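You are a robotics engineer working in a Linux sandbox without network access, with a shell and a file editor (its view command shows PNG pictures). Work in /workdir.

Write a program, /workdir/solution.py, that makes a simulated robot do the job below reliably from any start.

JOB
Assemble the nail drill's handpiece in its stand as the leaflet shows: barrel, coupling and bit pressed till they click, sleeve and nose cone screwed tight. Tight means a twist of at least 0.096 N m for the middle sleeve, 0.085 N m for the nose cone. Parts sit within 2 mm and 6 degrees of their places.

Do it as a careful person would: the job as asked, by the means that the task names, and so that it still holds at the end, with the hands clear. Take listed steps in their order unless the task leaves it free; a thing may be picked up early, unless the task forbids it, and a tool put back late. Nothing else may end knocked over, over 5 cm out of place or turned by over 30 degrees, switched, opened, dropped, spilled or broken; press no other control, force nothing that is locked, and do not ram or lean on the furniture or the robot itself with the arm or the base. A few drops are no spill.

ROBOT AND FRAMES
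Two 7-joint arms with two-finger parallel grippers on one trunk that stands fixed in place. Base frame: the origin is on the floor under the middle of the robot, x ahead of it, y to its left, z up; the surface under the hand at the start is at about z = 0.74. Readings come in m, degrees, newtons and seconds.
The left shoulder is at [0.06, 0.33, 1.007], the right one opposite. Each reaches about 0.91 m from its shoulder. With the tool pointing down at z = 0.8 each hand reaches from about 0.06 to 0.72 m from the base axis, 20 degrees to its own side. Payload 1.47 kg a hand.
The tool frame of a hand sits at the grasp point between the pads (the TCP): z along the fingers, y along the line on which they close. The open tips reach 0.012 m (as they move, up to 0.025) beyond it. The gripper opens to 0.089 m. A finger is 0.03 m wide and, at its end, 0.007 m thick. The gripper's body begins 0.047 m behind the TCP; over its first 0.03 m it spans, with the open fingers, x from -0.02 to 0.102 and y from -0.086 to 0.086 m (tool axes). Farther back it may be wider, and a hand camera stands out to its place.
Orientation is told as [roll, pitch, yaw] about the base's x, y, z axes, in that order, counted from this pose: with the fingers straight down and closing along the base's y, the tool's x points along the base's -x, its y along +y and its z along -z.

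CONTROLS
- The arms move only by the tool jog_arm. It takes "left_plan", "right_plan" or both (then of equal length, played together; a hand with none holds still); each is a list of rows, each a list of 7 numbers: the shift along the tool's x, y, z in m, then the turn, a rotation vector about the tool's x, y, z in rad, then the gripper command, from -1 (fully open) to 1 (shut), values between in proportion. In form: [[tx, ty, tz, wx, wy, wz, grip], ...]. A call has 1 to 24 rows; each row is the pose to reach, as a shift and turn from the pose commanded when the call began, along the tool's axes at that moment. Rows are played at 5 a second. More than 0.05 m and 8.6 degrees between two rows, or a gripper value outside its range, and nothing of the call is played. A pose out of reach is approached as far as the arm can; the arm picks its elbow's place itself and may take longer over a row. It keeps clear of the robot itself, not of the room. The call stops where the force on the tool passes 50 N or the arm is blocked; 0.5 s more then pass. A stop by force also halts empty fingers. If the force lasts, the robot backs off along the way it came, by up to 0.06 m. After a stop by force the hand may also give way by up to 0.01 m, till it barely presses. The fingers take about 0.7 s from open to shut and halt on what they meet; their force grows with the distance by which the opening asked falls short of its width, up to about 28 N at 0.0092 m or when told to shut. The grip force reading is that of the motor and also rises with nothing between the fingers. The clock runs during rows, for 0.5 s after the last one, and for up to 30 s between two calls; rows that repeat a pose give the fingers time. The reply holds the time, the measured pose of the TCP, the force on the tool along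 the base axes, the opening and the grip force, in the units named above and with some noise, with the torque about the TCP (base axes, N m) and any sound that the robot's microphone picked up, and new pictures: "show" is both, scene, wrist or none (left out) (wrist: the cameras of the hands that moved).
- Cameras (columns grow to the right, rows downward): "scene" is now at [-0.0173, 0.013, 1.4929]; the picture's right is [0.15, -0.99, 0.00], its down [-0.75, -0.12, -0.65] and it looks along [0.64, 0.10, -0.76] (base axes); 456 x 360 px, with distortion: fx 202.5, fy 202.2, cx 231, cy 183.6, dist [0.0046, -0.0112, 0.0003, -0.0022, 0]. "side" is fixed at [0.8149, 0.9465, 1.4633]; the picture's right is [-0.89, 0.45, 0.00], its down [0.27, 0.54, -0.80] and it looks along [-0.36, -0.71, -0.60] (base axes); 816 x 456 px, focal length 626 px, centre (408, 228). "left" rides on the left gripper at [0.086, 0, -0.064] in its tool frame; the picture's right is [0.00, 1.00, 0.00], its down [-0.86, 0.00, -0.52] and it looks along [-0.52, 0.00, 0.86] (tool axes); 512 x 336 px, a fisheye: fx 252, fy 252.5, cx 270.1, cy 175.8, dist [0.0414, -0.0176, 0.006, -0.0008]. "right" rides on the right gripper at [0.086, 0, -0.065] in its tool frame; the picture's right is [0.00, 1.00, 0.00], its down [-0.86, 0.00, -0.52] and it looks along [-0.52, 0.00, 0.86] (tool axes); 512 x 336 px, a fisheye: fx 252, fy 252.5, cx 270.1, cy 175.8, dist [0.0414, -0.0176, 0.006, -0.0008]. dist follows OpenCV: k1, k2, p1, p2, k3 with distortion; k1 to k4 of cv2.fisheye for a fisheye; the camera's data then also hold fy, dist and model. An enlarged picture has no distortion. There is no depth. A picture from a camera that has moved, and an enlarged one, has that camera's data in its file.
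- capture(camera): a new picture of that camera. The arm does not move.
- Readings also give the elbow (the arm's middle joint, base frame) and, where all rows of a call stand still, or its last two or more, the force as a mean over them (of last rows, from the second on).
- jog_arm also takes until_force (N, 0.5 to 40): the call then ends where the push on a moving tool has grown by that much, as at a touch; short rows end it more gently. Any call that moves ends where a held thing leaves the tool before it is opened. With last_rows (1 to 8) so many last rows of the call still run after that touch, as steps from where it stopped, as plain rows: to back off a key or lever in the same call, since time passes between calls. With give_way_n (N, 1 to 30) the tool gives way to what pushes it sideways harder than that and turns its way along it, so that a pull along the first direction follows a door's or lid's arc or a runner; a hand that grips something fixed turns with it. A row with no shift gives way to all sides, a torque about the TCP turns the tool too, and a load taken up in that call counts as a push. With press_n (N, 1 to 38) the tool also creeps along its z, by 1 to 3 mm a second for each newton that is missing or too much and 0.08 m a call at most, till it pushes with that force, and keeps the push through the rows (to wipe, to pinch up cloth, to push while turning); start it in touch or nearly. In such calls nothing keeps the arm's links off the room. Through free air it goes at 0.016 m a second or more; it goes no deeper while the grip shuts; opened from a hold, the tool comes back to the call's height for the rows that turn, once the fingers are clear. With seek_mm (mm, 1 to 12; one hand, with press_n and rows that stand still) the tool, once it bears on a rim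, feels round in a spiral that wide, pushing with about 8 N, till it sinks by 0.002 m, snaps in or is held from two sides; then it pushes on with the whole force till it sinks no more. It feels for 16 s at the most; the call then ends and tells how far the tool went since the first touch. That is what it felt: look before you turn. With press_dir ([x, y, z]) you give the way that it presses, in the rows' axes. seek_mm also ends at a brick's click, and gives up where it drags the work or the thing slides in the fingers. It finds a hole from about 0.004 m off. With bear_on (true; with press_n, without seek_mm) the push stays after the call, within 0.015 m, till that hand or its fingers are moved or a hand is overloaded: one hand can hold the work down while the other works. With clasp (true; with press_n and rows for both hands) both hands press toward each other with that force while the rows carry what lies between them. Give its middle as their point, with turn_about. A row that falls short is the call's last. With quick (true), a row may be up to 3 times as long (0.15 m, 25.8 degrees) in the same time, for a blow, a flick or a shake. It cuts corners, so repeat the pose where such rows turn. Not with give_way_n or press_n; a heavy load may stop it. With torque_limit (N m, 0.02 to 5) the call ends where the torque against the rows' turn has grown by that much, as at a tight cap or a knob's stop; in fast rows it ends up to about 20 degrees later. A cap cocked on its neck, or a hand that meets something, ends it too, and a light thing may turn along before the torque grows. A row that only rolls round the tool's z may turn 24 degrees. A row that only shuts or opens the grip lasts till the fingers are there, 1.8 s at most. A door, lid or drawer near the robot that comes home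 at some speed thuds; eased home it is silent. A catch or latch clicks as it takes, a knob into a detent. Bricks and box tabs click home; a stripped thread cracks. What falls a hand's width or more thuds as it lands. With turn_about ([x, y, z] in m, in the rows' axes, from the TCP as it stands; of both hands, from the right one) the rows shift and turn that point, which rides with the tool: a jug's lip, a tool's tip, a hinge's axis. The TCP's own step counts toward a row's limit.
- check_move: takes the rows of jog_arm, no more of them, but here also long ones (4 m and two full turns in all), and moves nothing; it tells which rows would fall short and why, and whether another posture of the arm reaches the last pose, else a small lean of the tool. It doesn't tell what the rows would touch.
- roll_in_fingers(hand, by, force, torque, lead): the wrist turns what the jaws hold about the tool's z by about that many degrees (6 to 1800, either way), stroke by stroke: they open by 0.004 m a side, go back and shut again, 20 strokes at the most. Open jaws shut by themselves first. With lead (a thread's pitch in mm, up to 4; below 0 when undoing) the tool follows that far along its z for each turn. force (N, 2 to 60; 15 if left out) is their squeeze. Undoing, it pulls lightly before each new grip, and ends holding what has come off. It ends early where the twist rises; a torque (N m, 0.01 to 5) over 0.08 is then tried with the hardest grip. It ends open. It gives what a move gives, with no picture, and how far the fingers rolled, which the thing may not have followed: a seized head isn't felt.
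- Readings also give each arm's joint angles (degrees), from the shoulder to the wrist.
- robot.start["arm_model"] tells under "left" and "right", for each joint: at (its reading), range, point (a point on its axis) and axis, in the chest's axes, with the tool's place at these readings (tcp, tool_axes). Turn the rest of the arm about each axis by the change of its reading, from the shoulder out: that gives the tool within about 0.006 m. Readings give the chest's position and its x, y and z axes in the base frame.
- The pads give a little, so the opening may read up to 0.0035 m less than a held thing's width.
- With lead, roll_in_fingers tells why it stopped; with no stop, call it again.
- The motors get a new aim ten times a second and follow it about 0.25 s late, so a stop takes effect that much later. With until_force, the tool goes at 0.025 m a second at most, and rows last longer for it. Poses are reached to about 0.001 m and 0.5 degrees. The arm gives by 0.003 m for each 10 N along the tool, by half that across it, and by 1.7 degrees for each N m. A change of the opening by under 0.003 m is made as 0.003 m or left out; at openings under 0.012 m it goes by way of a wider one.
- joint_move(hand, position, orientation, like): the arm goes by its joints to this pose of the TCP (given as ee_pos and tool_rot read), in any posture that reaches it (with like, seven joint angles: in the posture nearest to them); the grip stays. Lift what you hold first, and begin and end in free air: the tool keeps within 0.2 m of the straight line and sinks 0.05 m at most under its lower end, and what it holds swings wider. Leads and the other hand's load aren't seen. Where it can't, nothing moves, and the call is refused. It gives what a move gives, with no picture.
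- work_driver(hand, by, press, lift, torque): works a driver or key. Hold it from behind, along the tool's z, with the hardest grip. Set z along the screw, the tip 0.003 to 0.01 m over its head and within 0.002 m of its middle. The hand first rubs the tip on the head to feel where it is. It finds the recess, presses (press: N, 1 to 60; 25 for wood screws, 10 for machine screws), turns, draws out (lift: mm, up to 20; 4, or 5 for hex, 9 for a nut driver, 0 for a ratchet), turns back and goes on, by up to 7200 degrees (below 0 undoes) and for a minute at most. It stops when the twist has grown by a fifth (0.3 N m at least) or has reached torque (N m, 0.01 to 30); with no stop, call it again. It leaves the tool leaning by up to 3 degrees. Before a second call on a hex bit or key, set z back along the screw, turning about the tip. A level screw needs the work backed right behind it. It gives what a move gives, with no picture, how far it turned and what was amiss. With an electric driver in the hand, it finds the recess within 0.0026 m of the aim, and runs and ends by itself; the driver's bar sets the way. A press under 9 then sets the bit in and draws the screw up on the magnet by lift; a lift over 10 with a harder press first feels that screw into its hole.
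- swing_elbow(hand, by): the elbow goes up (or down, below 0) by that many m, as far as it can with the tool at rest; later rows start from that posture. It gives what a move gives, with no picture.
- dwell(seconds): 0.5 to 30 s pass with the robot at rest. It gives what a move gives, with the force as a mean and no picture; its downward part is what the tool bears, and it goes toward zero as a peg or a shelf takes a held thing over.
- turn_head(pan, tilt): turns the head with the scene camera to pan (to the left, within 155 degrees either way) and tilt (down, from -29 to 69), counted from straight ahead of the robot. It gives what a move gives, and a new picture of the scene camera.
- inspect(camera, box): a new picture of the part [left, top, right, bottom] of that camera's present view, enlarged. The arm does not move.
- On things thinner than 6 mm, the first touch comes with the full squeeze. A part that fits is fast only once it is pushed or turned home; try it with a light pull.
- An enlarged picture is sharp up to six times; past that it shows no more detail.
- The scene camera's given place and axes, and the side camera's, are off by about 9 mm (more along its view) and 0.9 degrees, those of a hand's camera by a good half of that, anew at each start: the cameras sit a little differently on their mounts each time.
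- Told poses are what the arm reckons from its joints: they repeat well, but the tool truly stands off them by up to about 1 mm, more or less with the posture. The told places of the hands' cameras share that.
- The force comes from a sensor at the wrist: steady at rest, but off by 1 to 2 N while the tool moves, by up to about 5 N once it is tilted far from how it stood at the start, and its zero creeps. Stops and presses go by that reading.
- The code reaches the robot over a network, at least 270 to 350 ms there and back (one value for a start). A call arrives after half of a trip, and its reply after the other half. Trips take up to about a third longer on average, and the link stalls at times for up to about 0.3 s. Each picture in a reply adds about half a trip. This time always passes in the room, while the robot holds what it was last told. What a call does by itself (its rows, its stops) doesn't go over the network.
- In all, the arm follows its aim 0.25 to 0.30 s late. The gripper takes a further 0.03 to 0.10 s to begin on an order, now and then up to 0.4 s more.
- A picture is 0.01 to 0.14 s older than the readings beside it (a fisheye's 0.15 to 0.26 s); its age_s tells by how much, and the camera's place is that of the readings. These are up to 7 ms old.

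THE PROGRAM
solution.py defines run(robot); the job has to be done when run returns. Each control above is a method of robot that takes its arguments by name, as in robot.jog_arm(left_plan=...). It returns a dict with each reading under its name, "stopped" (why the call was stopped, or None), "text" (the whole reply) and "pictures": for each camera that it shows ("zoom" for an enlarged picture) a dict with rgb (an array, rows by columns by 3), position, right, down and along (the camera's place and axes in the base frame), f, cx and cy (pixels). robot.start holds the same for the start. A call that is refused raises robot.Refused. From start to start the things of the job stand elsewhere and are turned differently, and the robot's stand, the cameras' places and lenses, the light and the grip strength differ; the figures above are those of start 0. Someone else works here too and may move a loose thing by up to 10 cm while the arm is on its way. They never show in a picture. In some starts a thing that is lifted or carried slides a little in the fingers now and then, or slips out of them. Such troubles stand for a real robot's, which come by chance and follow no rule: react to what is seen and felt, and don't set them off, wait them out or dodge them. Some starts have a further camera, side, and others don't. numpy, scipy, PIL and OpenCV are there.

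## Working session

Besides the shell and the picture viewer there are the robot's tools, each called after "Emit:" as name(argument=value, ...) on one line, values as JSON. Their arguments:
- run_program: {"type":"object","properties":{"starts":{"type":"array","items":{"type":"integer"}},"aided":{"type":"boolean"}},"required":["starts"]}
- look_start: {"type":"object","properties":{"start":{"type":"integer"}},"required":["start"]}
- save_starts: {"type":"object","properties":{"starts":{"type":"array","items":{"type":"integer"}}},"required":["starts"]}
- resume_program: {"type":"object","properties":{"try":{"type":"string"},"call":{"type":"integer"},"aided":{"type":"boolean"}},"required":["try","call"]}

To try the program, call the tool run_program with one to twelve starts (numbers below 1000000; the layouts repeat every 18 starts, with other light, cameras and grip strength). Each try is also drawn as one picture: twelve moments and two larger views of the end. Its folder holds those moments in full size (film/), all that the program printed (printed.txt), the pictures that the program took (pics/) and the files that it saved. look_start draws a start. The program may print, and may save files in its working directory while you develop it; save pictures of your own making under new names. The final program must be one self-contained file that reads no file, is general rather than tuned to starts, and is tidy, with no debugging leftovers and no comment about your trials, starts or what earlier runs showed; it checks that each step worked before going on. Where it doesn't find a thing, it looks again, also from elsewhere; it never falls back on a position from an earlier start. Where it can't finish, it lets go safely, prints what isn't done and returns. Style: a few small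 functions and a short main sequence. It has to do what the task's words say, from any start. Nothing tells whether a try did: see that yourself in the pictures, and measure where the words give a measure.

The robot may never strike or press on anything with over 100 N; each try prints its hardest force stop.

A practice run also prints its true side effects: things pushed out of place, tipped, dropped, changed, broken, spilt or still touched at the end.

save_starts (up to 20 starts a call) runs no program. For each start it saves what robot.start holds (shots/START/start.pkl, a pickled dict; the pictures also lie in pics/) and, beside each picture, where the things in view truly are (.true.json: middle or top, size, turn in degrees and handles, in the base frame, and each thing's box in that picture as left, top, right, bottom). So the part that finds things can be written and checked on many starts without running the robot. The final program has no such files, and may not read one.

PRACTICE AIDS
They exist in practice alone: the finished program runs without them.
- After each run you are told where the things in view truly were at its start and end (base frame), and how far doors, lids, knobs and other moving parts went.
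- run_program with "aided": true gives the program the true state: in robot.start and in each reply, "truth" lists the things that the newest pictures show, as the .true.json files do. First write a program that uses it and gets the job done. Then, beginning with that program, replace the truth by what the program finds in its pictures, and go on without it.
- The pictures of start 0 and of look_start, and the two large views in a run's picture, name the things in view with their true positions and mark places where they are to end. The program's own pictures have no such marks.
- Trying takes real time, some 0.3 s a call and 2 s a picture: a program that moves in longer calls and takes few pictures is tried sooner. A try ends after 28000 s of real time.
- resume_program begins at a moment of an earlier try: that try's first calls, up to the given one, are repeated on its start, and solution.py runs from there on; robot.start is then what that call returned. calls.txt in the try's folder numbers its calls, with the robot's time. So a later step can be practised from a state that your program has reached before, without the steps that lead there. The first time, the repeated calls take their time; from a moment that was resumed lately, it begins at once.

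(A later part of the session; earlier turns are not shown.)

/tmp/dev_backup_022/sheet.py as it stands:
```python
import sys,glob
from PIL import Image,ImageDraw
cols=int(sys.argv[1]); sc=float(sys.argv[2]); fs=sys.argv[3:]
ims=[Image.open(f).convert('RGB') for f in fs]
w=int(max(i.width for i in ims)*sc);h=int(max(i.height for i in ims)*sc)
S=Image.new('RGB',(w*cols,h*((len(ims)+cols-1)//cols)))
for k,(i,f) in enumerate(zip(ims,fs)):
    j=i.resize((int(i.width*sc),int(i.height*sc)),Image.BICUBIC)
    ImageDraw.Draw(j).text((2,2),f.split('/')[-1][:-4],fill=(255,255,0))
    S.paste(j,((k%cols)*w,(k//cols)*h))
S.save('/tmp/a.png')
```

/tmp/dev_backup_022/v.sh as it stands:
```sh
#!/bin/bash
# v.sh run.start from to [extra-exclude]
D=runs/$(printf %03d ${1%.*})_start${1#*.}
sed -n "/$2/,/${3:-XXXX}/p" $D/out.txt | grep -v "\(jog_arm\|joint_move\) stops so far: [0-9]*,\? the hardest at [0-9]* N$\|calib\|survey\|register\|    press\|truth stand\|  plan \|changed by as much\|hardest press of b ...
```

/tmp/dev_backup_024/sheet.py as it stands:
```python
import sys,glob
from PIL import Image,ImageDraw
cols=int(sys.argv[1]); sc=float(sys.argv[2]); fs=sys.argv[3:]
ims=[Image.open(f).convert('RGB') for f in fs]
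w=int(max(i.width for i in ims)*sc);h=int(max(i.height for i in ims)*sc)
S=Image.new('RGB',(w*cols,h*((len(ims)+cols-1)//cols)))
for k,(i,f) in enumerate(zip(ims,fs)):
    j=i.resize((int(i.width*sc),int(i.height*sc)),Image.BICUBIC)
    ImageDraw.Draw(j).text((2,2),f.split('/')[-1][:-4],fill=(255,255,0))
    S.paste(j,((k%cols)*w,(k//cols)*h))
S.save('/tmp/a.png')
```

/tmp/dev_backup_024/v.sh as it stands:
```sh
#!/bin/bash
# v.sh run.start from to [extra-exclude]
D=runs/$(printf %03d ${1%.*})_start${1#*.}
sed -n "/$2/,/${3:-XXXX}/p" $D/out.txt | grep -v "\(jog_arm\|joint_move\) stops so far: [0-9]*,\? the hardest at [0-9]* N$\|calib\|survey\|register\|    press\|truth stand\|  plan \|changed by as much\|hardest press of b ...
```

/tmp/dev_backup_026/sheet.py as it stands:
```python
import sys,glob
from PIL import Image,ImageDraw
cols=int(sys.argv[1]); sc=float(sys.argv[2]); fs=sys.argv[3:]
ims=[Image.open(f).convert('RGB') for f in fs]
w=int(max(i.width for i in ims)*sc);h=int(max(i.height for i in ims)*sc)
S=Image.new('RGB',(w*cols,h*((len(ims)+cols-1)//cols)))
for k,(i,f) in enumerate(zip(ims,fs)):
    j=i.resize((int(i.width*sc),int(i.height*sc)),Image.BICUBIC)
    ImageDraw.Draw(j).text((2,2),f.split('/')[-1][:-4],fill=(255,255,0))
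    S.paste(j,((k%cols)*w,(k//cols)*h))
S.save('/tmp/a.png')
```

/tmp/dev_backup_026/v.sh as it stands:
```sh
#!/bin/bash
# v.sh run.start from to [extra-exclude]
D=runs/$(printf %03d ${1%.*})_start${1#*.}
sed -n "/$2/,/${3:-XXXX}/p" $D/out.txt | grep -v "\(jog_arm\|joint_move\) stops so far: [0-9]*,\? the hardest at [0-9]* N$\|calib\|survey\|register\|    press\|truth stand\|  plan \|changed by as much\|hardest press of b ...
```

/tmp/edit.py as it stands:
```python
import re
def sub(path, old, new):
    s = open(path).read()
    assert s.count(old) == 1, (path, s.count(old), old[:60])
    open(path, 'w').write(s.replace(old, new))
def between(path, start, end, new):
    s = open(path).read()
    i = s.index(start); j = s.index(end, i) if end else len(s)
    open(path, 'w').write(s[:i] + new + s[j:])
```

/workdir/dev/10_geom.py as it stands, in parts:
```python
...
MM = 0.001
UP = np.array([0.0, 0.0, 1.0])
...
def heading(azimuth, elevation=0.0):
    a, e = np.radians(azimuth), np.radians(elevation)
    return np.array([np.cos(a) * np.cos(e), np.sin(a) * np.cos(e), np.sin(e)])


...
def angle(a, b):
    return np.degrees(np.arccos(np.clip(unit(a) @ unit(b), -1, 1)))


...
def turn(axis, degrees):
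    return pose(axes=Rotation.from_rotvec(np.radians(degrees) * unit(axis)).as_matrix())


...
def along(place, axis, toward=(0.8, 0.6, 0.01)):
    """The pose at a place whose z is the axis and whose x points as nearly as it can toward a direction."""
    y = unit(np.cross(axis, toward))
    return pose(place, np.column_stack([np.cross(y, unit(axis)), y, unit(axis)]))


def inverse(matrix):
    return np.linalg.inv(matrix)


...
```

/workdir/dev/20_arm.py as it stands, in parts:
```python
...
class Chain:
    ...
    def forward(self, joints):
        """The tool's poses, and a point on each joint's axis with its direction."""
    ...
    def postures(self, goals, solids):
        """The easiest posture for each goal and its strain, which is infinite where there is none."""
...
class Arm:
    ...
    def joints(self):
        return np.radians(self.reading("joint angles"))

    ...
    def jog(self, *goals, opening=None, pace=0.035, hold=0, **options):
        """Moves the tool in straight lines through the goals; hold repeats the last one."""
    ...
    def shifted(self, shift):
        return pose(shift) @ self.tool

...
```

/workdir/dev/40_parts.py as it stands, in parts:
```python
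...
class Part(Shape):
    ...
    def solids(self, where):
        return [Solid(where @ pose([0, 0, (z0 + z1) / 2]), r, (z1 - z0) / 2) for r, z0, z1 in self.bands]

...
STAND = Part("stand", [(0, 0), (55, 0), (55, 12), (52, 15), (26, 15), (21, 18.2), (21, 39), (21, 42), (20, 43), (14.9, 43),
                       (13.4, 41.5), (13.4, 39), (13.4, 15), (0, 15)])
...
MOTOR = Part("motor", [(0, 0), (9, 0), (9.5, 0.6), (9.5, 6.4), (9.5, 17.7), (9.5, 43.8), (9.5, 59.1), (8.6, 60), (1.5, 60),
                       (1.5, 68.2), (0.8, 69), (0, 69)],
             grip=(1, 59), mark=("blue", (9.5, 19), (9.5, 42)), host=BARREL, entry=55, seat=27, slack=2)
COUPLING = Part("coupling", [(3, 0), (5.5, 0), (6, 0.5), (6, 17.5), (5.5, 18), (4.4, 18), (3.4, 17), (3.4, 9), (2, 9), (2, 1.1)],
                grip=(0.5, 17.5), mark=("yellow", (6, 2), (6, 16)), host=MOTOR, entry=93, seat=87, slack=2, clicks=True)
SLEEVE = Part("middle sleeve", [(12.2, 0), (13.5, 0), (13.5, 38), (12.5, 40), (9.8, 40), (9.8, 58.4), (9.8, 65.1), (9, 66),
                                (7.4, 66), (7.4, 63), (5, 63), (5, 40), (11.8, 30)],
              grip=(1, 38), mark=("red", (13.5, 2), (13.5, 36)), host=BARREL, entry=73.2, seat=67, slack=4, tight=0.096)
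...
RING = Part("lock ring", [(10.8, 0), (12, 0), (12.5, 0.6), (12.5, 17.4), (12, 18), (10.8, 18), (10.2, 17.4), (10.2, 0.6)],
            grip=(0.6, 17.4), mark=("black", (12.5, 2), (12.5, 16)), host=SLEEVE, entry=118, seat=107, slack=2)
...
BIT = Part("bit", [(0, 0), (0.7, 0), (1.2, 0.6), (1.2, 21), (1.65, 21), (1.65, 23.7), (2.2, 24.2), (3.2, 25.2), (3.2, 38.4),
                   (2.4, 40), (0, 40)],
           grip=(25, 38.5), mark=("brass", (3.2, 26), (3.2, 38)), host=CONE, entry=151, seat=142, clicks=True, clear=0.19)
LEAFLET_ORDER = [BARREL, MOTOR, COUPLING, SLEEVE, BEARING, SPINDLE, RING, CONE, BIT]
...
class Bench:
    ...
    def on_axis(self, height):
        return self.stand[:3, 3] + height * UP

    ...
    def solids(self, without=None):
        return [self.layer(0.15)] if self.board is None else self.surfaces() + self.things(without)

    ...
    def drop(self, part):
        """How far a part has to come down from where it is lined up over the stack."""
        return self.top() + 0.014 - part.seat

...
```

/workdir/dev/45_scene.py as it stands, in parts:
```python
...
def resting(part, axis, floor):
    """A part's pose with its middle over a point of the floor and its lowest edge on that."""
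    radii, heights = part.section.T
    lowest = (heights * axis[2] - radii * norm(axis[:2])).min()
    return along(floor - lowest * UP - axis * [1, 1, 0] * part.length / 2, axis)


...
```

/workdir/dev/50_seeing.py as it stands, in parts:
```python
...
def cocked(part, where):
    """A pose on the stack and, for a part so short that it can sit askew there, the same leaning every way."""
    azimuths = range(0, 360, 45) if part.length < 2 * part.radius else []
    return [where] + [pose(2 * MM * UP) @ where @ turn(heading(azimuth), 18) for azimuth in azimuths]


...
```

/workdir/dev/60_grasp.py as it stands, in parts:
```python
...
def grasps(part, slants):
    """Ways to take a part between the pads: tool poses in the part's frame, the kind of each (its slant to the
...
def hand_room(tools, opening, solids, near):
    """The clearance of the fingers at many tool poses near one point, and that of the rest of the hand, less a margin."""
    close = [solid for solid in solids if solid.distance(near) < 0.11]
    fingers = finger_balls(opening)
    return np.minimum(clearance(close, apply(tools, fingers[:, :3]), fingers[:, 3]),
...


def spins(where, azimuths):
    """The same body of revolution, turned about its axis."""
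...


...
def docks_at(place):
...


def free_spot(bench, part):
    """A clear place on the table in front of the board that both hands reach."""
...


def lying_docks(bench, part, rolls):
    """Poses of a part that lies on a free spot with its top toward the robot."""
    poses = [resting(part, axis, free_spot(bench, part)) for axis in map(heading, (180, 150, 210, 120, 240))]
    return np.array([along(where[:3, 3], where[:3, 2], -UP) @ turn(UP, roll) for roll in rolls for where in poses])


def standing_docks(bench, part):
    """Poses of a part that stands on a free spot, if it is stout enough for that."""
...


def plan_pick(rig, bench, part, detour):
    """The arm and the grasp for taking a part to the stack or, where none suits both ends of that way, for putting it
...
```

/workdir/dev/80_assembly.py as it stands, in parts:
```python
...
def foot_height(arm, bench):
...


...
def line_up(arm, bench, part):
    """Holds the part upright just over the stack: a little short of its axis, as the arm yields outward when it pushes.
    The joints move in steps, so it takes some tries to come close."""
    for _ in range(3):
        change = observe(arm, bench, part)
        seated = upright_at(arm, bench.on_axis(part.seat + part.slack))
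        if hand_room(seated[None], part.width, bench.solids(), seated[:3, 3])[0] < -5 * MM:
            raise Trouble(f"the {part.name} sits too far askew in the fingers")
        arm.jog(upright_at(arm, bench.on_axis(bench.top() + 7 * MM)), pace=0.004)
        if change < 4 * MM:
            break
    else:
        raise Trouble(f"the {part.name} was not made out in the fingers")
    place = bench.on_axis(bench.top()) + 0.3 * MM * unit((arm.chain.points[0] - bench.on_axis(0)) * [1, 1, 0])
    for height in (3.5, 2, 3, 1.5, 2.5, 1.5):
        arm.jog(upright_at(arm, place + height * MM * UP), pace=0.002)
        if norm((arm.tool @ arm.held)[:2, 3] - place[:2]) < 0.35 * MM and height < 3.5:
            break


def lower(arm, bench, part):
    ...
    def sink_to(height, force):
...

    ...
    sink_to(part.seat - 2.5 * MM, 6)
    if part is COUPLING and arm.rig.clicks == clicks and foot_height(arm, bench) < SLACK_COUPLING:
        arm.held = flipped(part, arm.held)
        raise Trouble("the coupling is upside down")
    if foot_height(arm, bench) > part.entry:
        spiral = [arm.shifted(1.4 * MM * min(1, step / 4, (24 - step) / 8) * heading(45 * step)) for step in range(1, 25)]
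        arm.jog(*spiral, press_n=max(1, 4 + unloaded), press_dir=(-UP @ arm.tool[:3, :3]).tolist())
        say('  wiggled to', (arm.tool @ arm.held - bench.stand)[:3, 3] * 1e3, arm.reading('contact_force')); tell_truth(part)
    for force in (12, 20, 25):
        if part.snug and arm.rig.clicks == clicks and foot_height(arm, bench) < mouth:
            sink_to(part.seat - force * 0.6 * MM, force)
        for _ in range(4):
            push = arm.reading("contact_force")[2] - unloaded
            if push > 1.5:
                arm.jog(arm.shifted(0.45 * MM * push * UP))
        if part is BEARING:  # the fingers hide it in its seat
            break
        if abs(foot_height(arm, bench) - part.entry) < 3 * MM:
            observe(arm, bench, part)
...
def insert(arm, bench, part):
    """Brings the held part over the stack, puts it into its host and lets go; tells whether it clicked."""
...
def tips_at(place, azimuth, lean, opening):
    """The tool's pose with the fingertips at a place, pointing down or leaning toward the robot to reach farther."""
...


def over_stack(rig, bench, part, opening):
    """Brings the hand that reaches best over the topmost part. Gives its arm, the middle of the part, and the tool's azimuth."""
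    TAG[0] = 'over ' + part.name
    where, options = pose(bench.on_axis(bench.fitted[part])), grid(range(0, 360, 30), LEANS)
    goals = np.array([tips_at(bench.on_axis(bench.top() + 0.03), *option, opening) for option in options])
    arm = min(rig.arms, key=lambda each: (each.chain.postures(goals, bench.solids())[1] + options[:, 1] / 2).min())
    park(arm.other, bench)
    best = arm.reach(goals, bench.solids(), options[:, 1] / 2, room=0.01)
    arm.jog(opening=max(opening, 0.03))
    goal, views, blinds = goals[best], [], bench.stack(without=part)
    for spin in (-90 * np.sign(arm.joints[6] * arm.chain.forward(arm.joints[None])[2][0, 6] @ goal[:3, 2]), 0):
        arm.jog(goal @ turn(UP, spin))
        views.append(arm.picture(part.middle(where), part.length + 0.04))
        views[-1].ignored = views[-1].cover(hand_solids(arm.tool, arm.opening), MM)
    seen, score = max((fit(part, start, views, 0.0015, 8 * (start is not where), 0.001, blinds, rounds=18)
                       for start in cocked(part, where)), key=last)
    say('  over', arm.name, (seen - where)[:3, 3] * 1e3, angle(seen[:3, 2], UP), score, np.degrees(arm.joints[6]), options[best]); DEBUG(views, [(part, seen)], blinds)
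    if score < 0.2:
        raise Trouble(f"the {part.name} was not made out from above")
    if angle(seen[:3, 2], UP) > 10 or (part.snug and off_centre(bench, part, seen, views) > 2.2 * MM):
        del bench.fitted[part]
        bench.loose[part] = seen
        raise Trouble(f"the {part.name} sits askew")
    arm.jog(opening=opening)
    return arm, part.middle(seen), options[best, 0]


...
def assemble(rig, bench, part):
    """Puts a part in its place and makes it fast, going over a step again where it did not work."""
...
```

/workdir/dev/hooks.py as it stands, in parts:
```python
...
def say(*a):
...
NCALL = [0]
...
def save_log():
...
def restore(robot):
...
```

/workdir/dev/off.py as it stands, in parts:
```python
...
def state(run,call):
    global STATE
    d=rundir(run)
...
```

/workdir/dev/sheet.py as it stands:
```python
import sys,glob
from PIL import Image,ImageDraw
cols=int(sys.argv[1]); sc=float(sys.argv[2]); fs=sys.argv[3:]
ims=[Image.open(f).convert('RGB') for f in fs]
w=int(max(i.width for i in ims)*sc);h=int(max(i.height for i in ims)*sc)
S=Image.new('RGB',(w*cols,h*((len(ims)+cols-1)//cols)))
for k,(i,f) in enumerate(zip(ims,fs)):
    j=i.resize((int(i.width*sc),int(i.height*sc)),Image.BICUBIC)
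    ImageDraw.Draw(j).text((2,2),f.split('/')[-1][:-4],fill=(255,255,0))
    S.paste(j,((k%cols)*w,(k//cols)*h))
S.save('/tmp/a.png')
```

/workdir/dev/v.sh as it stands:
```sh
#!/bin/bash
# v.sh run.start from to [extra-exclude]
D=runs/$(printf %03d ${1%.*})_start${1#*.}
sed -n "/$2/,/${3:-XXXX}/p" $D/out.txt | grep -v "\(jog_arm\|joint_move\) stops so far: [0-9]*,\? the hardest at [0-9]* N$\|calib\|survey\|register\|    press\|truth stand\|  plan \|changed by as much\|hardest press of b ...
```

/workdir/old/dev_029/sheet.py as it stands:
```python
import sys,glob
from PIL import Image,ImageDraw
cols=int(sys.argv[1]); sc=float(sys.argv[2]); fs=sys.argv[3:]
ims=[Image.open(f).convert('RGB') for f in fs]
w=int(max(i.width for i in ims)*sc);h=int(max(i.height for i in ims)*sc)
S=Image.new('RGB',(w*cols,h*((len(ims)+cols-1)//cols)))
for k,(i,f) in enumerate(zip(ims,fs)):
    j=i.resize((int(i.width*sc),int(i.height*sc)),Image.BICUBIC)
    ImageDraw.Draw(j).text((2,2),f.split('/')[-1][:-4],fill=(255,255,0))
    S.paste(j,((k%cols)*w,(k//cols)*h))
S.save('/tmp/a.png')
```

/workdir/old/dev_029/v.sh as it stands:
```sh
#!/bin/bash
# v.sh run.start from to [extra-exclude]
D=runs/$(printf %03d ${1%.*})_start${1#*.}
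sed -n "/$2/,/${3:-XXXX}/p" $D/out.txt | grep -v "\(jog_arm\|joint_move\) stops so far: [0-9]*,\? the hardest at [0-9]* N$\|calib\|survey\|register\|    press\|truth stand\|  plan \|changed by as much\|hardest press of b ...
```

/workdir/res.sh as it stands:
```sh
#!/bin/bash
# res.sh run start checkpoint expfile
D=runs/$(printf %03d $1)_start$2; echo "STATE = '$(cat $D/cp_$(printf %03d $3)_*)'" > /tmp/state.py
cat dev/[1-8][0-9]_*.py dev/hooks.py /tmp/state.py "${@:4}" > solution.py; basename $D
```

```bash
cd /workdir && for p in barrel coupling bearing bit; do echo $p; for d in runs/029_start*; do grep -B1 "truth $p " $d/out.txt | grep "lowered" | head -4 | sed -E 's/.*to \[([-0-9.]+), ([-0-9.]+), ([-0-9.]+)\] \[.*, ([-0-9.]+)\]/\1 \2 \3 \4/' | awk '{printf "(%.1f %.1f %.1f F%.0f) ", $1,$2,$3,$4}'; echo; done; done; sed -n '/done motor/,/done coupling/p' runs/029_start69/out.txt | grep "press\|releas" | cut -c1-130
```

```text
barrel
(-0.1 -0.6 32.3 F1) (0.6 -0.9 24.9 F1) 
(0.6 -0.4 31.1 F-0) (0.3 -0.0 24.1 F1) 
(0.3 0.0 31.7 F0) (0.5 -0.2 23.9 F-0) 
(0.3 -0.3 31.6 F-1) (0.2 -0.3 24.5 F0) 
(-0.2 0.8 28.4 F-5) (1.0 -1.0 24.2 F-2) 
(0.5 -0.1 29.4 F-3) (0.6 -0.3 24.7 F-0) 
(1.6 -0.7 32.3 F0) (1.6 -1.0 25.0 F-0) 
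(0.4 -0.5 31.9 F1) (0.3 -0.4 24.5 F-0) 
(0.1 0.3 29.6 F-4) (0.2 0.3 24.4 F-1) 
(0.3 -0.2 39.8 F-2) (0.8 -0.2 24.3 F-0) 
(0.9 -0.6 32.3 F0) (0.4 -1.0 24.7 F0) 
(0.6 -0.1 32.9 F0) (0.4 -0.7 31.7 F1) 
coupling
(0.4 -0.2 93.3 F1) (0.7 0.4 91.1 F2) 
(1.1 -0.6 94.3 F1) (1.9 -0.5 92.4 F2) (2.2 -1.8 91.3 F3) 
(0.3 0.1 92.7 F0) (0.5 0.1 91.9 F2) (1.5 -0.6 91.3 F3) 
(0.1 -0.8 93.3 F-1) (0.8 -0.6 91.2 F-2) 
(0.3 -0.6 93.7 F0) (0.9 -0.6 90.8 F1) 
(0.6 -0.7 93.6 F0) (0.6 -0.1 92.0 F1) 
(0.4 -1.1 93.0 F-0) (1.4 -1.5 90.9 F-0) 
(0.4 -0.2 92.7 F1) (0.7 -0.5 91.5 F1) 
(0.1 0.2 93.0 F-1) (0.5 -0.4 91.7 F-0) 
(0.8 0.5 95.0 F1) (1.4 -0.4 91.9 F3) (1.8 1.0 91.2 F2) 
(-0.0 0.5 95.0 F0) (0.4 0.5 93.0 F1) (2.3 -2.7 89.5 F-1) 
(0.5 0.3 93.7 F1) (0.6 0.2 91.0 F1) 
bearing
(-0.3 0.0 132.4 F0) (2.4 -0.9 130.1 F13) 
(0.7 -0.1 129.8 F5) (1.8 -1.2 129.4 F12) 
(-0.2 -0.1 132.5 F0) (1.0 -0.6 129.2 F13) 
(-0.4 0.3 132.7 F1) (0.7 1.3 129.4 F12) 
(-0.1 -0.0 133.2 F1) (1.8 1.2 130.6 F11) 
(0.1 0.3 132.6 F1) (1.8 1.0 131.6 F14) 
(-0.1 -0.1 132.3 F-0) (1.9 0.3 131.4 F13) 
(0.3 0.3 132.3 F1) (2.3 0.0 131.2 F13) 
(-0.1 -0.5 132.3 F-0) (2.3 -0.7 131.6 F14) 
(0.1 -0.3 132.8 F0) (2.0 0.7 131.8 F15) 

(0.2 0.5 132.5 F1) (1.0 0.7 130.6 F12) 
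bit
(0.4 -0.2 146.6 F-0) (1.2 -0.8 142.2 F7) 
(0.0 -0.7 143.2 F5) (1.5 -1.2 141.1 F13) 
(0.4 -0.4 146.4 F-0) (1.7 -1.0 141.0 F7) 
(0.3 0.3 145.9 F0) (1.2 0.1 141.4 F6) 
(1.3 -0.8 146.0 F1) (2.1 -1.1 140.9 F7) 

(-0.7 0.2 145.9 F0) (0.5 0.5 141.4 F7) 
(-0.0 -0.3 145.6 F1) (0.9 -0.6 141.3 F6) 
(-0.1 -0.4 146.7 F0) (0.6 -0.3 141.5 F7) 
(1.3 -0.1 147.2 F-1) (1.9 -0.4 141.8 F7) 

(0.4 0.6 143.5 F6) (1.3 1.1 140.4 F12) 
1656     press [0.1136, -0.4697, 2.0085] [0.1, -0.4, -0.4] 6.5052
1658     press [0.4136, -0.7697, 0.4085] [0.3, -1.9, 2.7] 4.9052
1663     press [0.5136, -0.8697, 0.2085] [-0.1, -1.2, 6.0] 4.7052
1667     press [0.4136, -1.0697, 0.0085] [-0.1, -1.3, 10.5] 4.5052
1673     press [0.3136, -0.6697, -0.0915] [-0.6, -2.7, 14.0] 4.4052
1677     press [1.0136, -0.6697, -0.1915] [-1.6, -1.8, 18.9] 4.3052
1682     press [0.9136, -0.5697, -0.4915] [-1.6, -2.2, 21.8] 4.0052
1688     press [0.9136, -0.7697, -1.0915] [-1.0, -1.9, 25.2] 3.4052
1694     press [0.3136, -0.2697, -5.5915] [0.1, -3.4, 23.4] -1.0948
1703     released [4.2799, -5.4395, 18.72] [0.4136, -0.5697, 17.2085]
```

```bash
cd /workdir && cat /tmp/e44.py; ls runs/029_start70/d_2[6-9]* runs/029_start70/cp*; sed -n '268,280p' runs/029_start70/calls.txt | cut -c1-100; rm -f /tmp/a.png; python3 dev/sheet.py 2 1 runs/029_start70/d_27*measure* $(ls runs/029_start70/d_2[78]*over* | head -1)
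```

```text
def run(robot):
    rig, bench, _ = restore(robot)
    try:
        NCALL[0] = 517
        bench.loose.pop(BEARING); bench.fitted[BEARING] = 0.1302
        for arm in rig.arms: arm.asked = arm.opening
        for part in LEAFLET_ORDER[4:6]:
            ok = assemble(rig, bench, part); say('result', part.name, ok)
            if not ok: break
            bench.fitted[part] = part.seat
    except Exception:
        say(traceback.format_exc())
    save_log()
runs/029_start70/cp_128_searched.txt
runs/029_start70/cp_192_done_barrel.txt
runs/029_start70/cp_228_done_motor.txt
runs/029_start70/d_269_insert_coupling.jpg
runs/029_start70/d_273_measure_coupling.jpg
runs/029_start70/d_283_over_coupling.jpg
runs/029_start70/d_289_over_coupling.jpg
268 679.2 s jog_arm
269 679.5 s inspect
270 683.8 s jog_arm
271 685.3 s jog_arm
272 687.2 s jog_arm
273 687.6 s inspect
274 692.2 s joint_move
275 696.4 s joint_move
276 697.7 s jog_arm
277 700.0 s joint_move
278 701.3 s jog_arm
279 702.8 s jog_arm
280 706.5 s jog_arm
```

View /tmp/a.png

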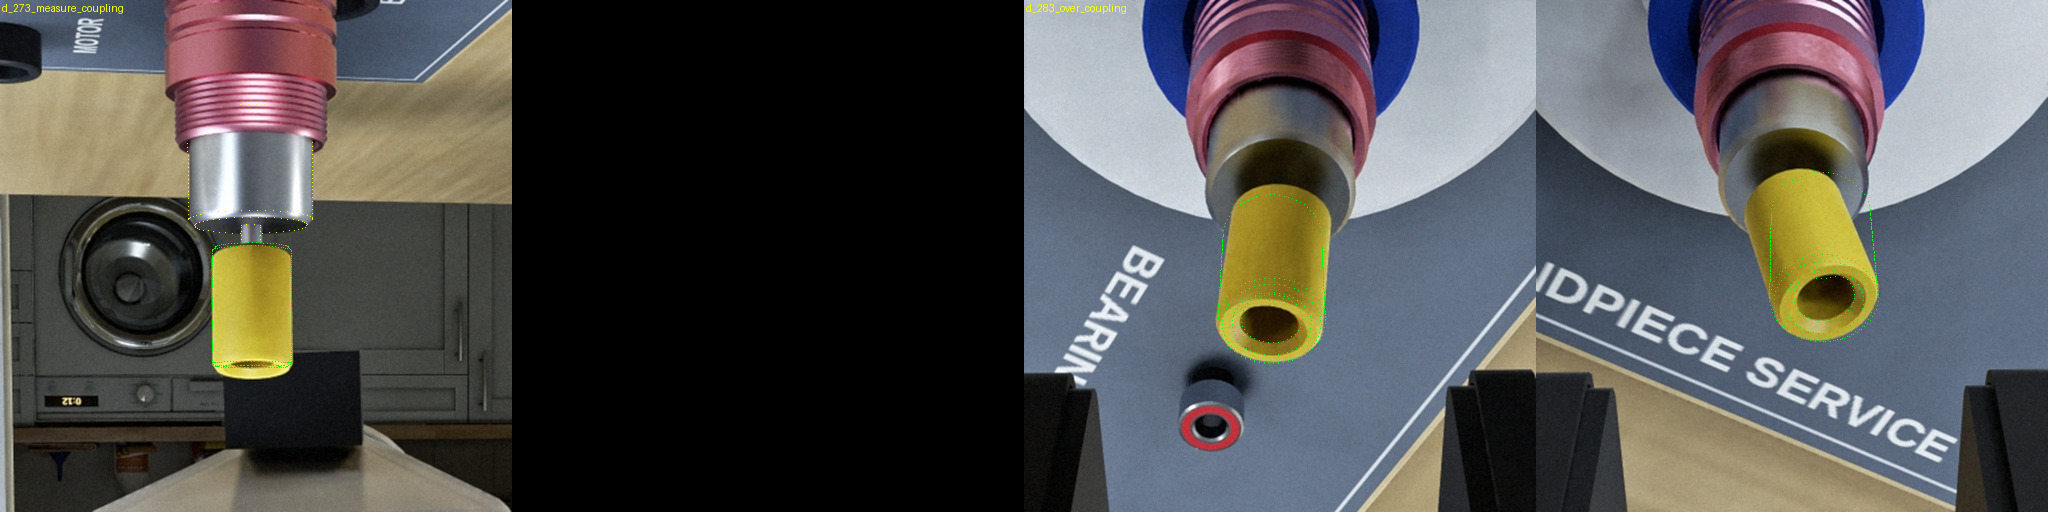

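```bash
cd /workdir && cat > /tmp/e.py <<'EOF'
exec(open('/tmp/edit.py').read())
sub('dev/80_assembly.py','''    for force in (12, 20, 25):
        if part.snug and arm.rig.clicks == clicks and foot_height(arm, bench) < mouth:
            sink_to(part.seat - force * 0.6 * MM, force)''','''    for _ in range(3):
        if part.snug and arm.rig.clicks == clicks and foot_height(arm, bench) < mouth:
            sink_to(part.seat - 7 * MM, 12)''')
sub('dev/50_seeing.py','if part.length < 2 * part.radius else []','if part.length < 0.02 else []')
sub('dev/80_assembly.py','''        del bench.fitted[part]
        bench.loose[part] = seen
        raise''','''        if part is COUPLING:  # pulling it off would lift the motor out
            straighten(arm, bench, part, [options[best, 0], options[best, 0] + quarter])
        else:
            del bench.fitted[part]
            bench.loose[part] = seen
        raise''')
sub('dev/80_assembly.py','''    for spin in (-90 * np.sign(arm.joints[6] * arm.chain.forward(arm.joints[None])[2][0, 6] @ goal[:3, 2]), 0):
''','''    quarter = -90 * np.sign(arm.joints[6] * arm.chain.forward(arm.joints[None])[2][0, 6] @ goal[:3, 2])
    for spin in (quarter, 0):
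''')
sub('dev/80_assembly.py','''def over_stack(''','''def straighten(arm, bench, part, azimuths):
    """Pinches a part that leans on the stack from several sides in turn."""
    opening = part.width + 0.02
    for azimuth in azimuths:
        arm.jog(tips_at(bench.on_axis(bench.fitted[part] + 3 * MM), azimuth, 0, part.width), opening=opening, pace=0.005, until_force=6)
        arm.jog(opening=0, hold=1)
        arm.jog(opening=opening, hold=1)
    arm.jog(arm.shifted((part.length + 0.03) * UP), pace=0.012)


def over_stack(''')
EOF
python3 /tmp/e.py; cat > /tmp/e70.py <<'EOF'
def run(robot):
    rig, bench, _ = restore(robot)
    try:
        NCALL[0] = 273
        bench.loose.pop(COUPLING); bench.fitted[COUPLING] = 0.0905
        for arm in rig.arms: arm.asked = arm.opening
        for part in LEAFLET_ORDER[2:3]:
            ok = assemble(rig, bench, part); say('result', part.name, ok)
            if not ok: break
            bench.fitted[part] = part.seat
    except Exception:
        say(traceback.format_exc())
    save_log()
EOF
./res.sh 29 70 228 /tmp/e70.py
```

```text
029_start70
```

Emit:
resume_program(try="029_start70", call=273, aided=true)

```text
start 70: the program ran to its end; ended at 766 s after 40 calls; force stops 0; side effects: none; picture: runs/030_start70/film.png
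truly, at the start (base frame, m): handpiece stand middle [0.602, 0.0, 0.772], turned -90.0 degrees; drill motor middle [0.602, 0.364, 0.774], turned 121.0 degrees; ball bearing middle [0.642, -0.1, 0.76], turned -90.0 degrees; chuck spindle middle [0.642, -0.165, 0.777], turned -90.0 degrees; lock ring middle [0.678, -0.246, 0.758], turned 178.0 degrees; handpiece barrel middle [0.619, 0.268, 0.762], turned -104.0 degrees; shaft coupling middle [0.682, 0.216, 0.755], turned 130.0 degrees; middle sleeve middle [0.707, 0.113, 0.758], turned -33.0 degrees; nose cone middle [0.455, 0.144, 0.751], turned -36.0 degrees; carbide barrel bit middle [0.556, -0.2, 0.769], turned -90.0 degrees; handpiece lesson board middle [0.592, 0.0, 0.755], turned -90.0 degrees
truly, at the end (base frame, m): handpiece stand middle [0.602, 0.0, 0.772], turned -90.0 degrees; drill motor middle [0.602, 0.0, 0.813], turned 56.0 degrees; ball bearing middle [0.642, -0.1, 0.76], turned -90.0 degrees; chuck spindle middle [0.642, -0.165, 0.777], turned -90.0 degrees; lock ring middle [0.678, -0.246, 0.758], turned 178.0 degrees; handpiece barrel middle [0.602, 0.0, 0.797], turned 79.0 degrees; shaft coupling middle [0.602, 0.0, 0.847], turned 128.0 degrees; middle sleeve middle [0.707, 0.113, 0.758], turned -34.0 degrees; nose cone middle [0.455, 0.144, 0.751], turned -36.0 degrees; carbide barrel bit middle [0.556, -0.2, 0.769], turned -90.0 degrees; handpiece lesson board middle [0.592, 0.0, 0.755], turned -90.0 degrees; leaflet middle [0.878, -0.037, 0.873], turned -85.0 degrees; pink t-shirt middle [0.699, -0.417, 0.784], its own corners (two of the hem, then the upper outer ends) [[0.605, -0.425, 0.743], [0.709, -0.399, 0.742], [0.618, -0.546, 0.752], [0.63, -0.358, 0.741]], the middle of its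 top edge [0.809, -0.449, 0.745], 12% lying open
Trouble: the coupling sits askew.
```

```bash
cd /workdir && W=150 dev/v.sh 30.70 "." XXX | head -30; cat > /tmp/upside.py <<'EOF'
exec(open('/tmp/r12.py').read().split("if __name__")[0])
OUT=[]
def say(*a): OUT.append(a)
for run in sys.argv[1:]:
    rig,bench,_=state(run,'*searched'); print(run,bench.stand[:3,3])
    for k,part in enumerate(LEAFLET_ORDER):
      for name,axis in (('upside',-UP),('away',heading(10)),('side',heading(95))):
        bench.fitted={STAND:0,**{p:p.seat for p in LEAFLET_ORDER[:k]}}
        for p in LEAFLET_ORDER[:k]: bench.loose.pop(p,None)
        if name=='upside' and part in (MOTOR,BIT,RING): continue
        where=bench.loose[part]=resting(part,axis+1e-3,free_spot(bench,part)); OUT.clear(); t0=time.time()
        try:
            arm,(tool,opening),docks=plan_pick(rig,bench,part,6)
            rel=inverse(where)@tool
            s='%s slant %d open %.0f %s'%(arm.name,angle(rel[:3,2],-UP),(opening-part.width)*1e3,'direct' if docks is None else 'staged %d'%angle(docks[0][:3,2],UP))
        except Trouble as t: s=str(t)
        print('  %-13s'%part.name,name,[round(float(a[-1]),1) for a in OUT],s,'%.0fs'%(time.time()-t0))
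EOF
python3 /tmp/upside.py 29.64
```

```text
over right [0.334 -0.120 1.247] 13.6 0.513 2.2 [150.0 0.0]
TROUBLE the coupling sits askew
truth coupling [0.602 -0.001 0.853] yaw 128.0 tilt 1 [0.844 0.862]
over right [0.114 -0.247 1.787] 1.288 0.491 -27.2 [120.0 0.0]
off centre [0.277 -0.208] 0.308
#308 jog_arm heard: snap
released [5.381 3.767 21.6] [0.875 0.390 16.1]
measured [-0.177 0.501 86.2] tilt 0.409 0.460
truth coupling [0.602 0.0 0.847] yaw 128.0 tilt 1 [0.838 0.856]
result coupling True
29.64 [0.6017 0.0004 0.7519]
  barrel        upside [inf, inf, inf, inf, inf, inf] no way was found to take the barrel 5s
  barrel        away [3.9, 4.0] left slant 60 open 9 direct 4s
  barrel        side [3.9, 3.5] right slant 70 open 9 direct 4s
  motor         away [5.0, 5.0] left slant 90 open 9 direct 4s
  motor         side [5.3, 5.1] right slant 90 open 9 direct 4s
  coupling      upside [inf, inf, inf, inf, inf, inf] no way was found to take the coupling 4s
  coupling      away [5.5, 5.3] right slant 90 open 9 direct 5s
  coupling      side [5.6, 5.5] right slant 90 open 9 direct 5s
  middle sleeve upside [inf, inf, 5.8, 5.6, inf, inf] right slant 105 open 9 staged 90 4s
  middle sleeve away [3.4, 3.5] left slant 70 open 9 direct 5s
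  middle sleeve side [3.7, 3.5] right slant 60 open 9 direct 5s
  bearing       upside [inf, inf, inf, inf, inf, inf] no way was found to take the bearing 3s
  bearing       away [8.0, 7.9] right slant 90 open 9 direct 2s
  bearing       side [7.6, 8.0] left slant 90 open 9 direct 2s
  spindle       upside [inf, inf, inf, inf] no way was found to take the spindle 3s
  spindle       away [5.0, 4.9] right slant 90 open 9 direct 4s
  spindle       side [5.0, 5.1] left slant 90 open 9 direct 4s
  lock ring     away [4.6, 4.4] right slant 80 open 9 direct 5s
  lock ring     side [4.5, 4.4] right slant 60 open 9 direct 6s
  nose cone     upside [inf, inf, inf, inf, inf, inf] no way was found to take the nose cone 4s
  nose cone     away [4.9, 4.9] left slant 80 open 9 direct 5s
  nose cone     side [4.7, 4.9] left slant 90 open 9 direct 5s
  bit           away [6.4, 6.4] right slant 90 open 9 direct 5s
  bit           side [6.5, 6.7] left slant 90 open 9 direct 5s
```

```bash
cd /workdir && grep -n "straighten\|range(3):" dev/80_assembly.py | head; cat > /tmp/e.py <<'EOF'
exec(open('/tmp/edit.py').read())
sub('dev/60_grasp.py','''    """Poses of a part that lies on a free spot with its top toward the robot."""
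    poses = [resting(part, axis, free_spot(bench, part)) for axis in map(heading, (180, 150, 210, 120, 240))]''','''    """Poses of a part that lies on a free spot, first with its top toward the robot."""
    poses = [resting(part, axis, free_spot(bench, part)) for axis in map(heading, (180, 150, 210, 120, 240, 70, 290, 30, 330))]''')
EOF
python3 /tmp/e.py; sed -i "s/,('away',heading(10)),('side',heading(95)))/,)/" /tmp/upside.py; python3 /tmp/upside.py 29.64 29.61
```

```text
83:    for _ in range(3):
117:    for _ in range(3):
158:    for attempt in range(3):
188:def straighten(arm, bench, part, azimuths):
220:            straighten(arm, bench, part, [options[best, 0], options[best, 0] + quarter])
266:    for _ in range(3):
307:    for _ in range(3):
29.64 [0.6017 0.0004 0.7519]
  barrel        upside [inf, inf, inf, inf, inf, inf] no way was found to take the barrel 5s
  coupling      upside [inf, inf, inf, inf, inf, inf] no way was found to take the coupling 4s
  middle sleeve upside [inf, inf, 5.8, 5.8, inf, inf] right slant 105 open 9 staged 90 5s
  bearing       upside [inf, inf, inf, inf, inf, inf] no way was found to take the bearing 3s
  spindle       upside [inf, inf, inf, inf] no way was found to take the spindle 3s
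  nose cone     upside [inf, inf, inf, inf, inf, inf] no way was found to take the nose cone 5s
29.61 [0.6014 0.05   0.7521]
  barrel        upside [inf, inf, 3.9, 3.9] left slant 135 open 9 staged 90 4s
  coupling      upside [inf, inf, inf, inf, inf, inf] no way was found to take the coupling 4s
  middle sleeve upside [inf, inf, 3.6, 3.5] right slant 105 open 9 staged 90 3s
  bearing       upside [inf, inf, inf, inf, inf, inf] no way was found to take the bearing 3s
  spindle       upside [inf, inf, inf, inf] no way was found to take the spindle 2s
  nose cone     upside [inf, inf, inf, inf, inf, inf] no way was found to take the nose cone 4s
```

```bash
cd /workdir && cat > /tmp/up2.py <<'EOF'
exec(open('/tmp/r12.py').read().split("if __name__")[0])
rig,bench,_=state('29.64','*searched')
for k,part in enumerate(LEAFLET_ORDER):
    bench.fitted={STAND:0,**{p:p.seat for p in LEAFLET_ORDER[:k]}}
    for p in LEAFLET_ORDER[:k]: bench.loose.pop(p,None)
    if part in (MOTOR,BIT,RING,SLEEVE): continue
    where=bench.loose[part]=resting(part,-UP+1e-3,free_spot(bench,part))
    docks=lying_docks(bench,part,(0,-25,25)); solids=bench.solids(without=part); width=part.width
    slants=(105,120,135,150)
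    relations,kinds,costs=grasps(part,slants)
    room=np.minimum(*(hand_room(docks[0]@relations,o,solids,docks[0][:3,3]) for o in (width-MM,width+3*MM)))
    for kind in np.unique(kinds):
        u=np.flatnonzero((kinds==kind)&(room>0.7*MM))
        s='%s slant %d roll %d n %d usable %d'%(part.name,slants[kind//2],kind%2,(kinds==kind).sum(),len(u))
        if len(u):
            goals=docks@relations[u[costs[u].argmin()]]
            s+=' dock '+str([int(np.isfinite(a.chain.postures(goals,solids)[1]).sum()) for a in rig.arms])
            best=[]
            for spin in spins(along(where[:3,3],where[:3,2],UP+[0.01,0,0]),range(0,360,30)):
                t=spin@relations[u]; r=hand_room(t,width+4*MM,solids,where[:3,3]); best.append((r.max(),min(a.chain.postures(t[r.argmax()][None],solids)[1][0] for a in rig.arms)))
            s+=' pick '+str([(round(float(r)*1e3,1),round(float(x))) for r,x in best if x<np.inf])+' maxroom %.1f z %.2f'%(max(best)[0]*1e3,t[0,2,2])
        print(s)
EOF
python3 /tmp/up2.py | cut -c1-200
```

```text
barrel slant 105 roll 0 n 125 usable 61 dock [27, 27] pick [(-1.3, 3), (-1.3, 2), (-1.2, 2), (-1.1, 3), (-10.1, 1), (-10.1, 1), (-10.2, 1), (-1.3, 2), (-1.4, 2), (-1.4, 2)] maxroom -1.1 z -0.26
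barrel slant 105 roll 1 n 125 usable 103 dock [27, 27] pick [(-31.2, 2), (-31.1, 1), (-31.0, 1), (-31.0, 1), (-30.9, 1), (-33.4, 1), (-33.5, 1), (-33.6, 0), (-31.1, 1), (-31.2, 1), (-31.2, 1)] maxroom
barrel slant 120 roll 0 n 121 usable 0
barrel slant 120 roll 1 n 121 usable 76 dock [27, 27] pick [(-4.0, 2), (-3.9, 1), (-3.8, 1), (-3.7, 1), (-12.7, 1), (-12.7, 0), (-30.7, 1), (-12.8, 0), (-12.9, 0), (-3.9, 1), (-4.0, 1), (-4.0, 1)] max
barrel slant 135 roll 0 n 125 usable 0
barrel slant 135 roll 1 n 125 usable 34 dock [25, 25] pick [(-0.2, 1), (-0.1, 1), (-0.0, 1), (0.1, 1), (-8.9, 1), (-8.9, 0), (-26.9, 0), (-11.0, 0), (-9.1, 0), (-0.1, 1), (-0.2, 1), (-0.2, 1)] maxroom
barrel slant 150 roll 0 n 122 usable 0
barrel slant 150 roll 1 n 122 usable 0
coupling slant 105 roll 0 n 159 usable 19 dock [27, 27] pick [(-23.3, 2), (-23.2, 2), (-23.1, 1), (-23.3, 2), (-23.4, 2), (-23.4, 2)] maxroom -23.1 z -0.26
coupling slant 105 roll 1 n 159 usable 19 dock [27, 27] pick [(-81.0, 2), (-80.9, 1), (-80.8, 1), (-80.7, 1), (-80.7, 1), (-80.9, 1), (-81.0, 1), (-81.0, 1)] maxroom -80.7 z -0.26
coupling slant 120 roll 0 n 153 usable 0
coupling slant 120 roll 1 n 153 usable 0
coupling slant 135 roll 0 n 151 usable 0
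coupling slant 135 roll 1 n 151 usable 0
coupling slant 150 roll 0 n 143 usable 0
coupling slant 150 roll 1 n 143 usable 0
bearing slant 105 roll 0 n 198 usable 47 dock [27, 27] pick [(-29.0, 2), (-28.9, 2), (-28.8, 1), (-28.8, 1), (-29.1, 2), (-29.1, 2), (-29.1, 2)] maxroom -28.8 z -0.26
bearing slant 105 roll 1 n 198 usable 47 dock [27, 27] pick [(-86.7, 2), (-86.6, 1), (-86.5, 1), (-86.5, 1), (-86.4, 1), (-86.4, 1), (-86.7, 1), (-86.7, 1), (-86.7, 1)] maxroom -86.4 z -0.26
bearing slant 120 roll 0 n 193 usable 0
bearing slant 120 roll 1 n 193 usable 0
bearing slant 135 roll 0 n 185 usable 0
bearing slant 135 roll 1 n 185 usable 0
bearing slant 150 roll 0 n 179 usable 0
bearing slant 150 roll 1 n 179 usable 0
spindle slant 105 roll 0 n 59 usable 7 dock [27, 27] pick [(-24.3, 2), (-24.2, 2), (-24.1, 1), (-27.6, 1), (-24.4, 2), (-24.4, 2), (-24.4, 2)] maxroom -24.1 z -0.26
spindle slant 105 roll 1 n 59 usable 7 dock [27, 27] pick [(-82.0, 2), (-81.9, 1), (-81.9, 1), (-81.8, 1), (-81.7, 1), (-81.7, 1), (-82.0, 1), (-82.0, 1), (-82.0, 1)] maxroom -81.7 z -0.26
spindle slant 120 roll 0 n 55 usable 0
spindle slant 120 roll 1 n 55 usable 0
spindle slant 135 roll 0 n 59 usable 0
spindle slant 135 roll 1 n 59 usable 0
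spindle slant 150 roll 0 n 56 usable 0
spindle slant 150 roll 1 n 56 usable 0
nose cone slant 105 roll 0 n 94 usable 41 dock [27, 27] pick [(-17.1, 3), (-17.0, 2), (-16.9, 2), (-19.9, 1), (-25.8, 1), (-25.9, 2), (-17.1, 2), (-17.1, 2), (-17.1, 2)] maxroom -16.9 z -0.26
nose cone slant 105 roll 1 n 94 usable 76 dock [27, 27] pick [(-57.7, 2), (-57.7, 1), (-57.6, 1), (-57.5, 1), (-57.5, 1), (-57.5, 1), (-57.6, 1), (-57.6, 0), (-57.7, 1), (-57.8, 1), (-57.8, 1)] maxroo
nose cone slant 120 roll 0 n 93 usable 0
nose cone slant 120 roll 1 n 93 usable 26 dock [24, 24] pick [(-48.3, 2), (-48.2, 1), (-48.1, 1), (-48.0, 1), (-48.0, 1), (-48.0, 0), (-48.1, 0), (-48.2, 0), (-48.2, 1), (-48.3, 1), (-48.3, 1)] maxroo
nose cone slant 135 roll 0 n 87 usable 0
nose cone slant 135 roll 1 n 87 usable 0
nose cone slant 150 roll 0 n 84 usable 0
nose cone slant 150 roll 1 n 84 usable 0
```

```bash
cd /workdir; echo; grep -l "slipped" runs/0{18,22,24,26,29}_*/out.txt; for f in $(grep -l "slipped" runs/0{18,22,24,26,29}_*/out.txt); do echo $f; grep -A12 "TROUBLE a part slipped" $f | grep "truth\|found" | cut -c1-140 | head -4; done
```

```text
runs/018_start4/out.txt
runs/022_start9/out.txt
runs/024_start13/out.txt
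runs/024_start5/out.txt
runs/029_start60/out.txt
runs/018_start4/out.txt
 502    truth motor [0.673, 0.331, 0.8] yaw 31.0 tilt 1 [0.765, 0.835]
 519     #189 found nose cone 0.11 alt 0.13 flip 0.09 err 337.0 tilt 89/0 [0.643, 0.342, 0.752] [-0.92, 0.39, 0.0]
 541     #196 found motor 0.56 alt 0.28 flip 0.30 err 0.1 tilt 90/90 [0.614, 0.353, 0.749] [-0.94, 0.35, -0.01]
runs/022_start9/out.txt
runs/024_start13/out.txt
 844    truth barrel [0.722, 0.491, 0.816] yaw 62.0 tilt 90 [0.8, 0.833]
 881     #153 found barrel 0.42 alt 0.15 flip 0.21 err 0.9 tilt 89/90 [0.645, 0.519, 0.753] [-0.91, 0.41, 0.0]
 898   !refused joint_move was refused: it found no way 
1123    truth coupling [0.583, 0.009, 0.891] yaw 88.0 tilt 37 [0.88, 0.903]
runs/024_start5/out.txt
 844    truth barrel [0.79, 0.264, 0.778] yaw -11.0 tilt 90 [0.761, 0.794]
 874     #141 found nose cone 0.15 alt 0.12 flip 0.11 err 474.2 tilt 68/0 [0.805, 0.244, 0.758] [-0.5, 0.78, 0.37]
 896     #149 found spindle 0.15 alt 0.18 flip 0.07 err 382.2 tilt 105/0 [0.692, 0.215, 0.759] [-0.09, -0.96, -0.26]
 919     #157 found barrel 0.47 alt 0.34 flip 0.18 err 2.9 tilt 90/89 [0.804, 0.21, 0.754] [-0.22, -0.98, -0.0]
runs/029_start60/out.txt
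2464    truth spindle [0.642, -0.065, 0.777] yaw -90.0 tilt 0 [0.749, 0.806]
2501     #470 found spindle 0.39 alt 0.13 flip 0.08 err 1.1 tilt 3/0 [0.642, -0.065, 0.778] [-0.05, 0.03, 1.0]
```

```bash
cd /workdir && cat > /tmp/e.py <<'EOF'
exec(open('/tmp/edit.py').read())
between('dev/60_grasp.py','def lying_docks','def standing_docks','''def lying_docks(bench, part, rolls, dip=0):
    """Poses of a part that lies on a free spot, first with its top toward the robot. With a dip it rests on the edge
    of its top, leaning so far that it will settle on its side."""
    poses = [resting(part, heading(azimuth, -dip), free_spot(bench, part)) for azimuth in (180, 150, 210, 120, 240, 70, 290)]
    return np.array([along(where[:3, 3], where[:3, 2], -UP) @ turn(UP, roll) for roll in rolls for where in poses])


''')
between('dev/60_grasp.py','    lying, standing = lying_docks','    best = (np.inf,)','''    routes = [(0, None, (docks_at(bench.on_axis(part.seat)), bench.drop(part), part.slack, (0, 7, 15, 30, 45, 60, 70, 80, 90), sprawl))]
    stages = [(dip / 5, lying_docks(bench, part, (0, -25, 25), dip), range(45 + dip, 140 + dip, 15)) for dip in (0, 17, 35)]
    stages.insert(1, (2, standing_docks(bench, part), (0, 15, 30, 45)))
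    routes += [(detour + extra, docks, (docks, 0.04, 0, slants)) for extra, docks, slants in stages if len(docks)]
''')
EOF
python3 /tmp/e.py; python3 /tmp/upside.py 29.64 29.61
```

```text
29.64 [0.6017 0.0004 0.7519]
  barrel        upside [inf, inf, inf, inf, inf, inf, 3.2, 3.2] right slant 122 open 9 staged 107 8s
  coupling      upside [inf, inf, inf, inf, inf, inf, 6.7, 6.8, 4.4, 4.4] left slant 122 open 9 staged 107 10s
  middle sleeve upside [inf, inf, 5.7, 5.7, inf, inf] left slant 105 open 9 staged 90 5s
  bearing       upside [inf, inf, inf, inf, inf, inf, inf, inf, inf, inf] no way was found to take the bearing 8s
  spindle       upside [inf, inf, inf, inf, 4.5, 4.5] left slant 122 open 9 staged 107 5s
  nose cone     upside [inf, inf, inf, inf, inf, inf, 4.2, 4.1] right slant 122 open 9 staged 107 7s
29.61 [0.6014 0.05   0.7521]
  barrel        upside [inf, inf, 3.8, 3.9] left slant 135 open 9 staged 90 4s
  coupling      upside [inf, inf, inf, inf, inf, inf, 5.0, 4.8] right slant 122 open 9 staged 107 6s
  middle sleeve upside [inf, inf, 3.5, 3.6] left slant 105 open 9 staged 90 3s
  bearing       upside [inf, inf, inf, inf, inf, inf, inf, inf, inf, inf] no way was found to take the bearing 8s
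  spindle       upside [inf, inf, inf, inf, 4.4, 4.5] left slant 122 open 9 staged 107 4s
  nose cone     upside [inf, inf, inf, inf, inf, inf, 4.1, 4.1] right slant 122 open 9 staged 107 6s
```

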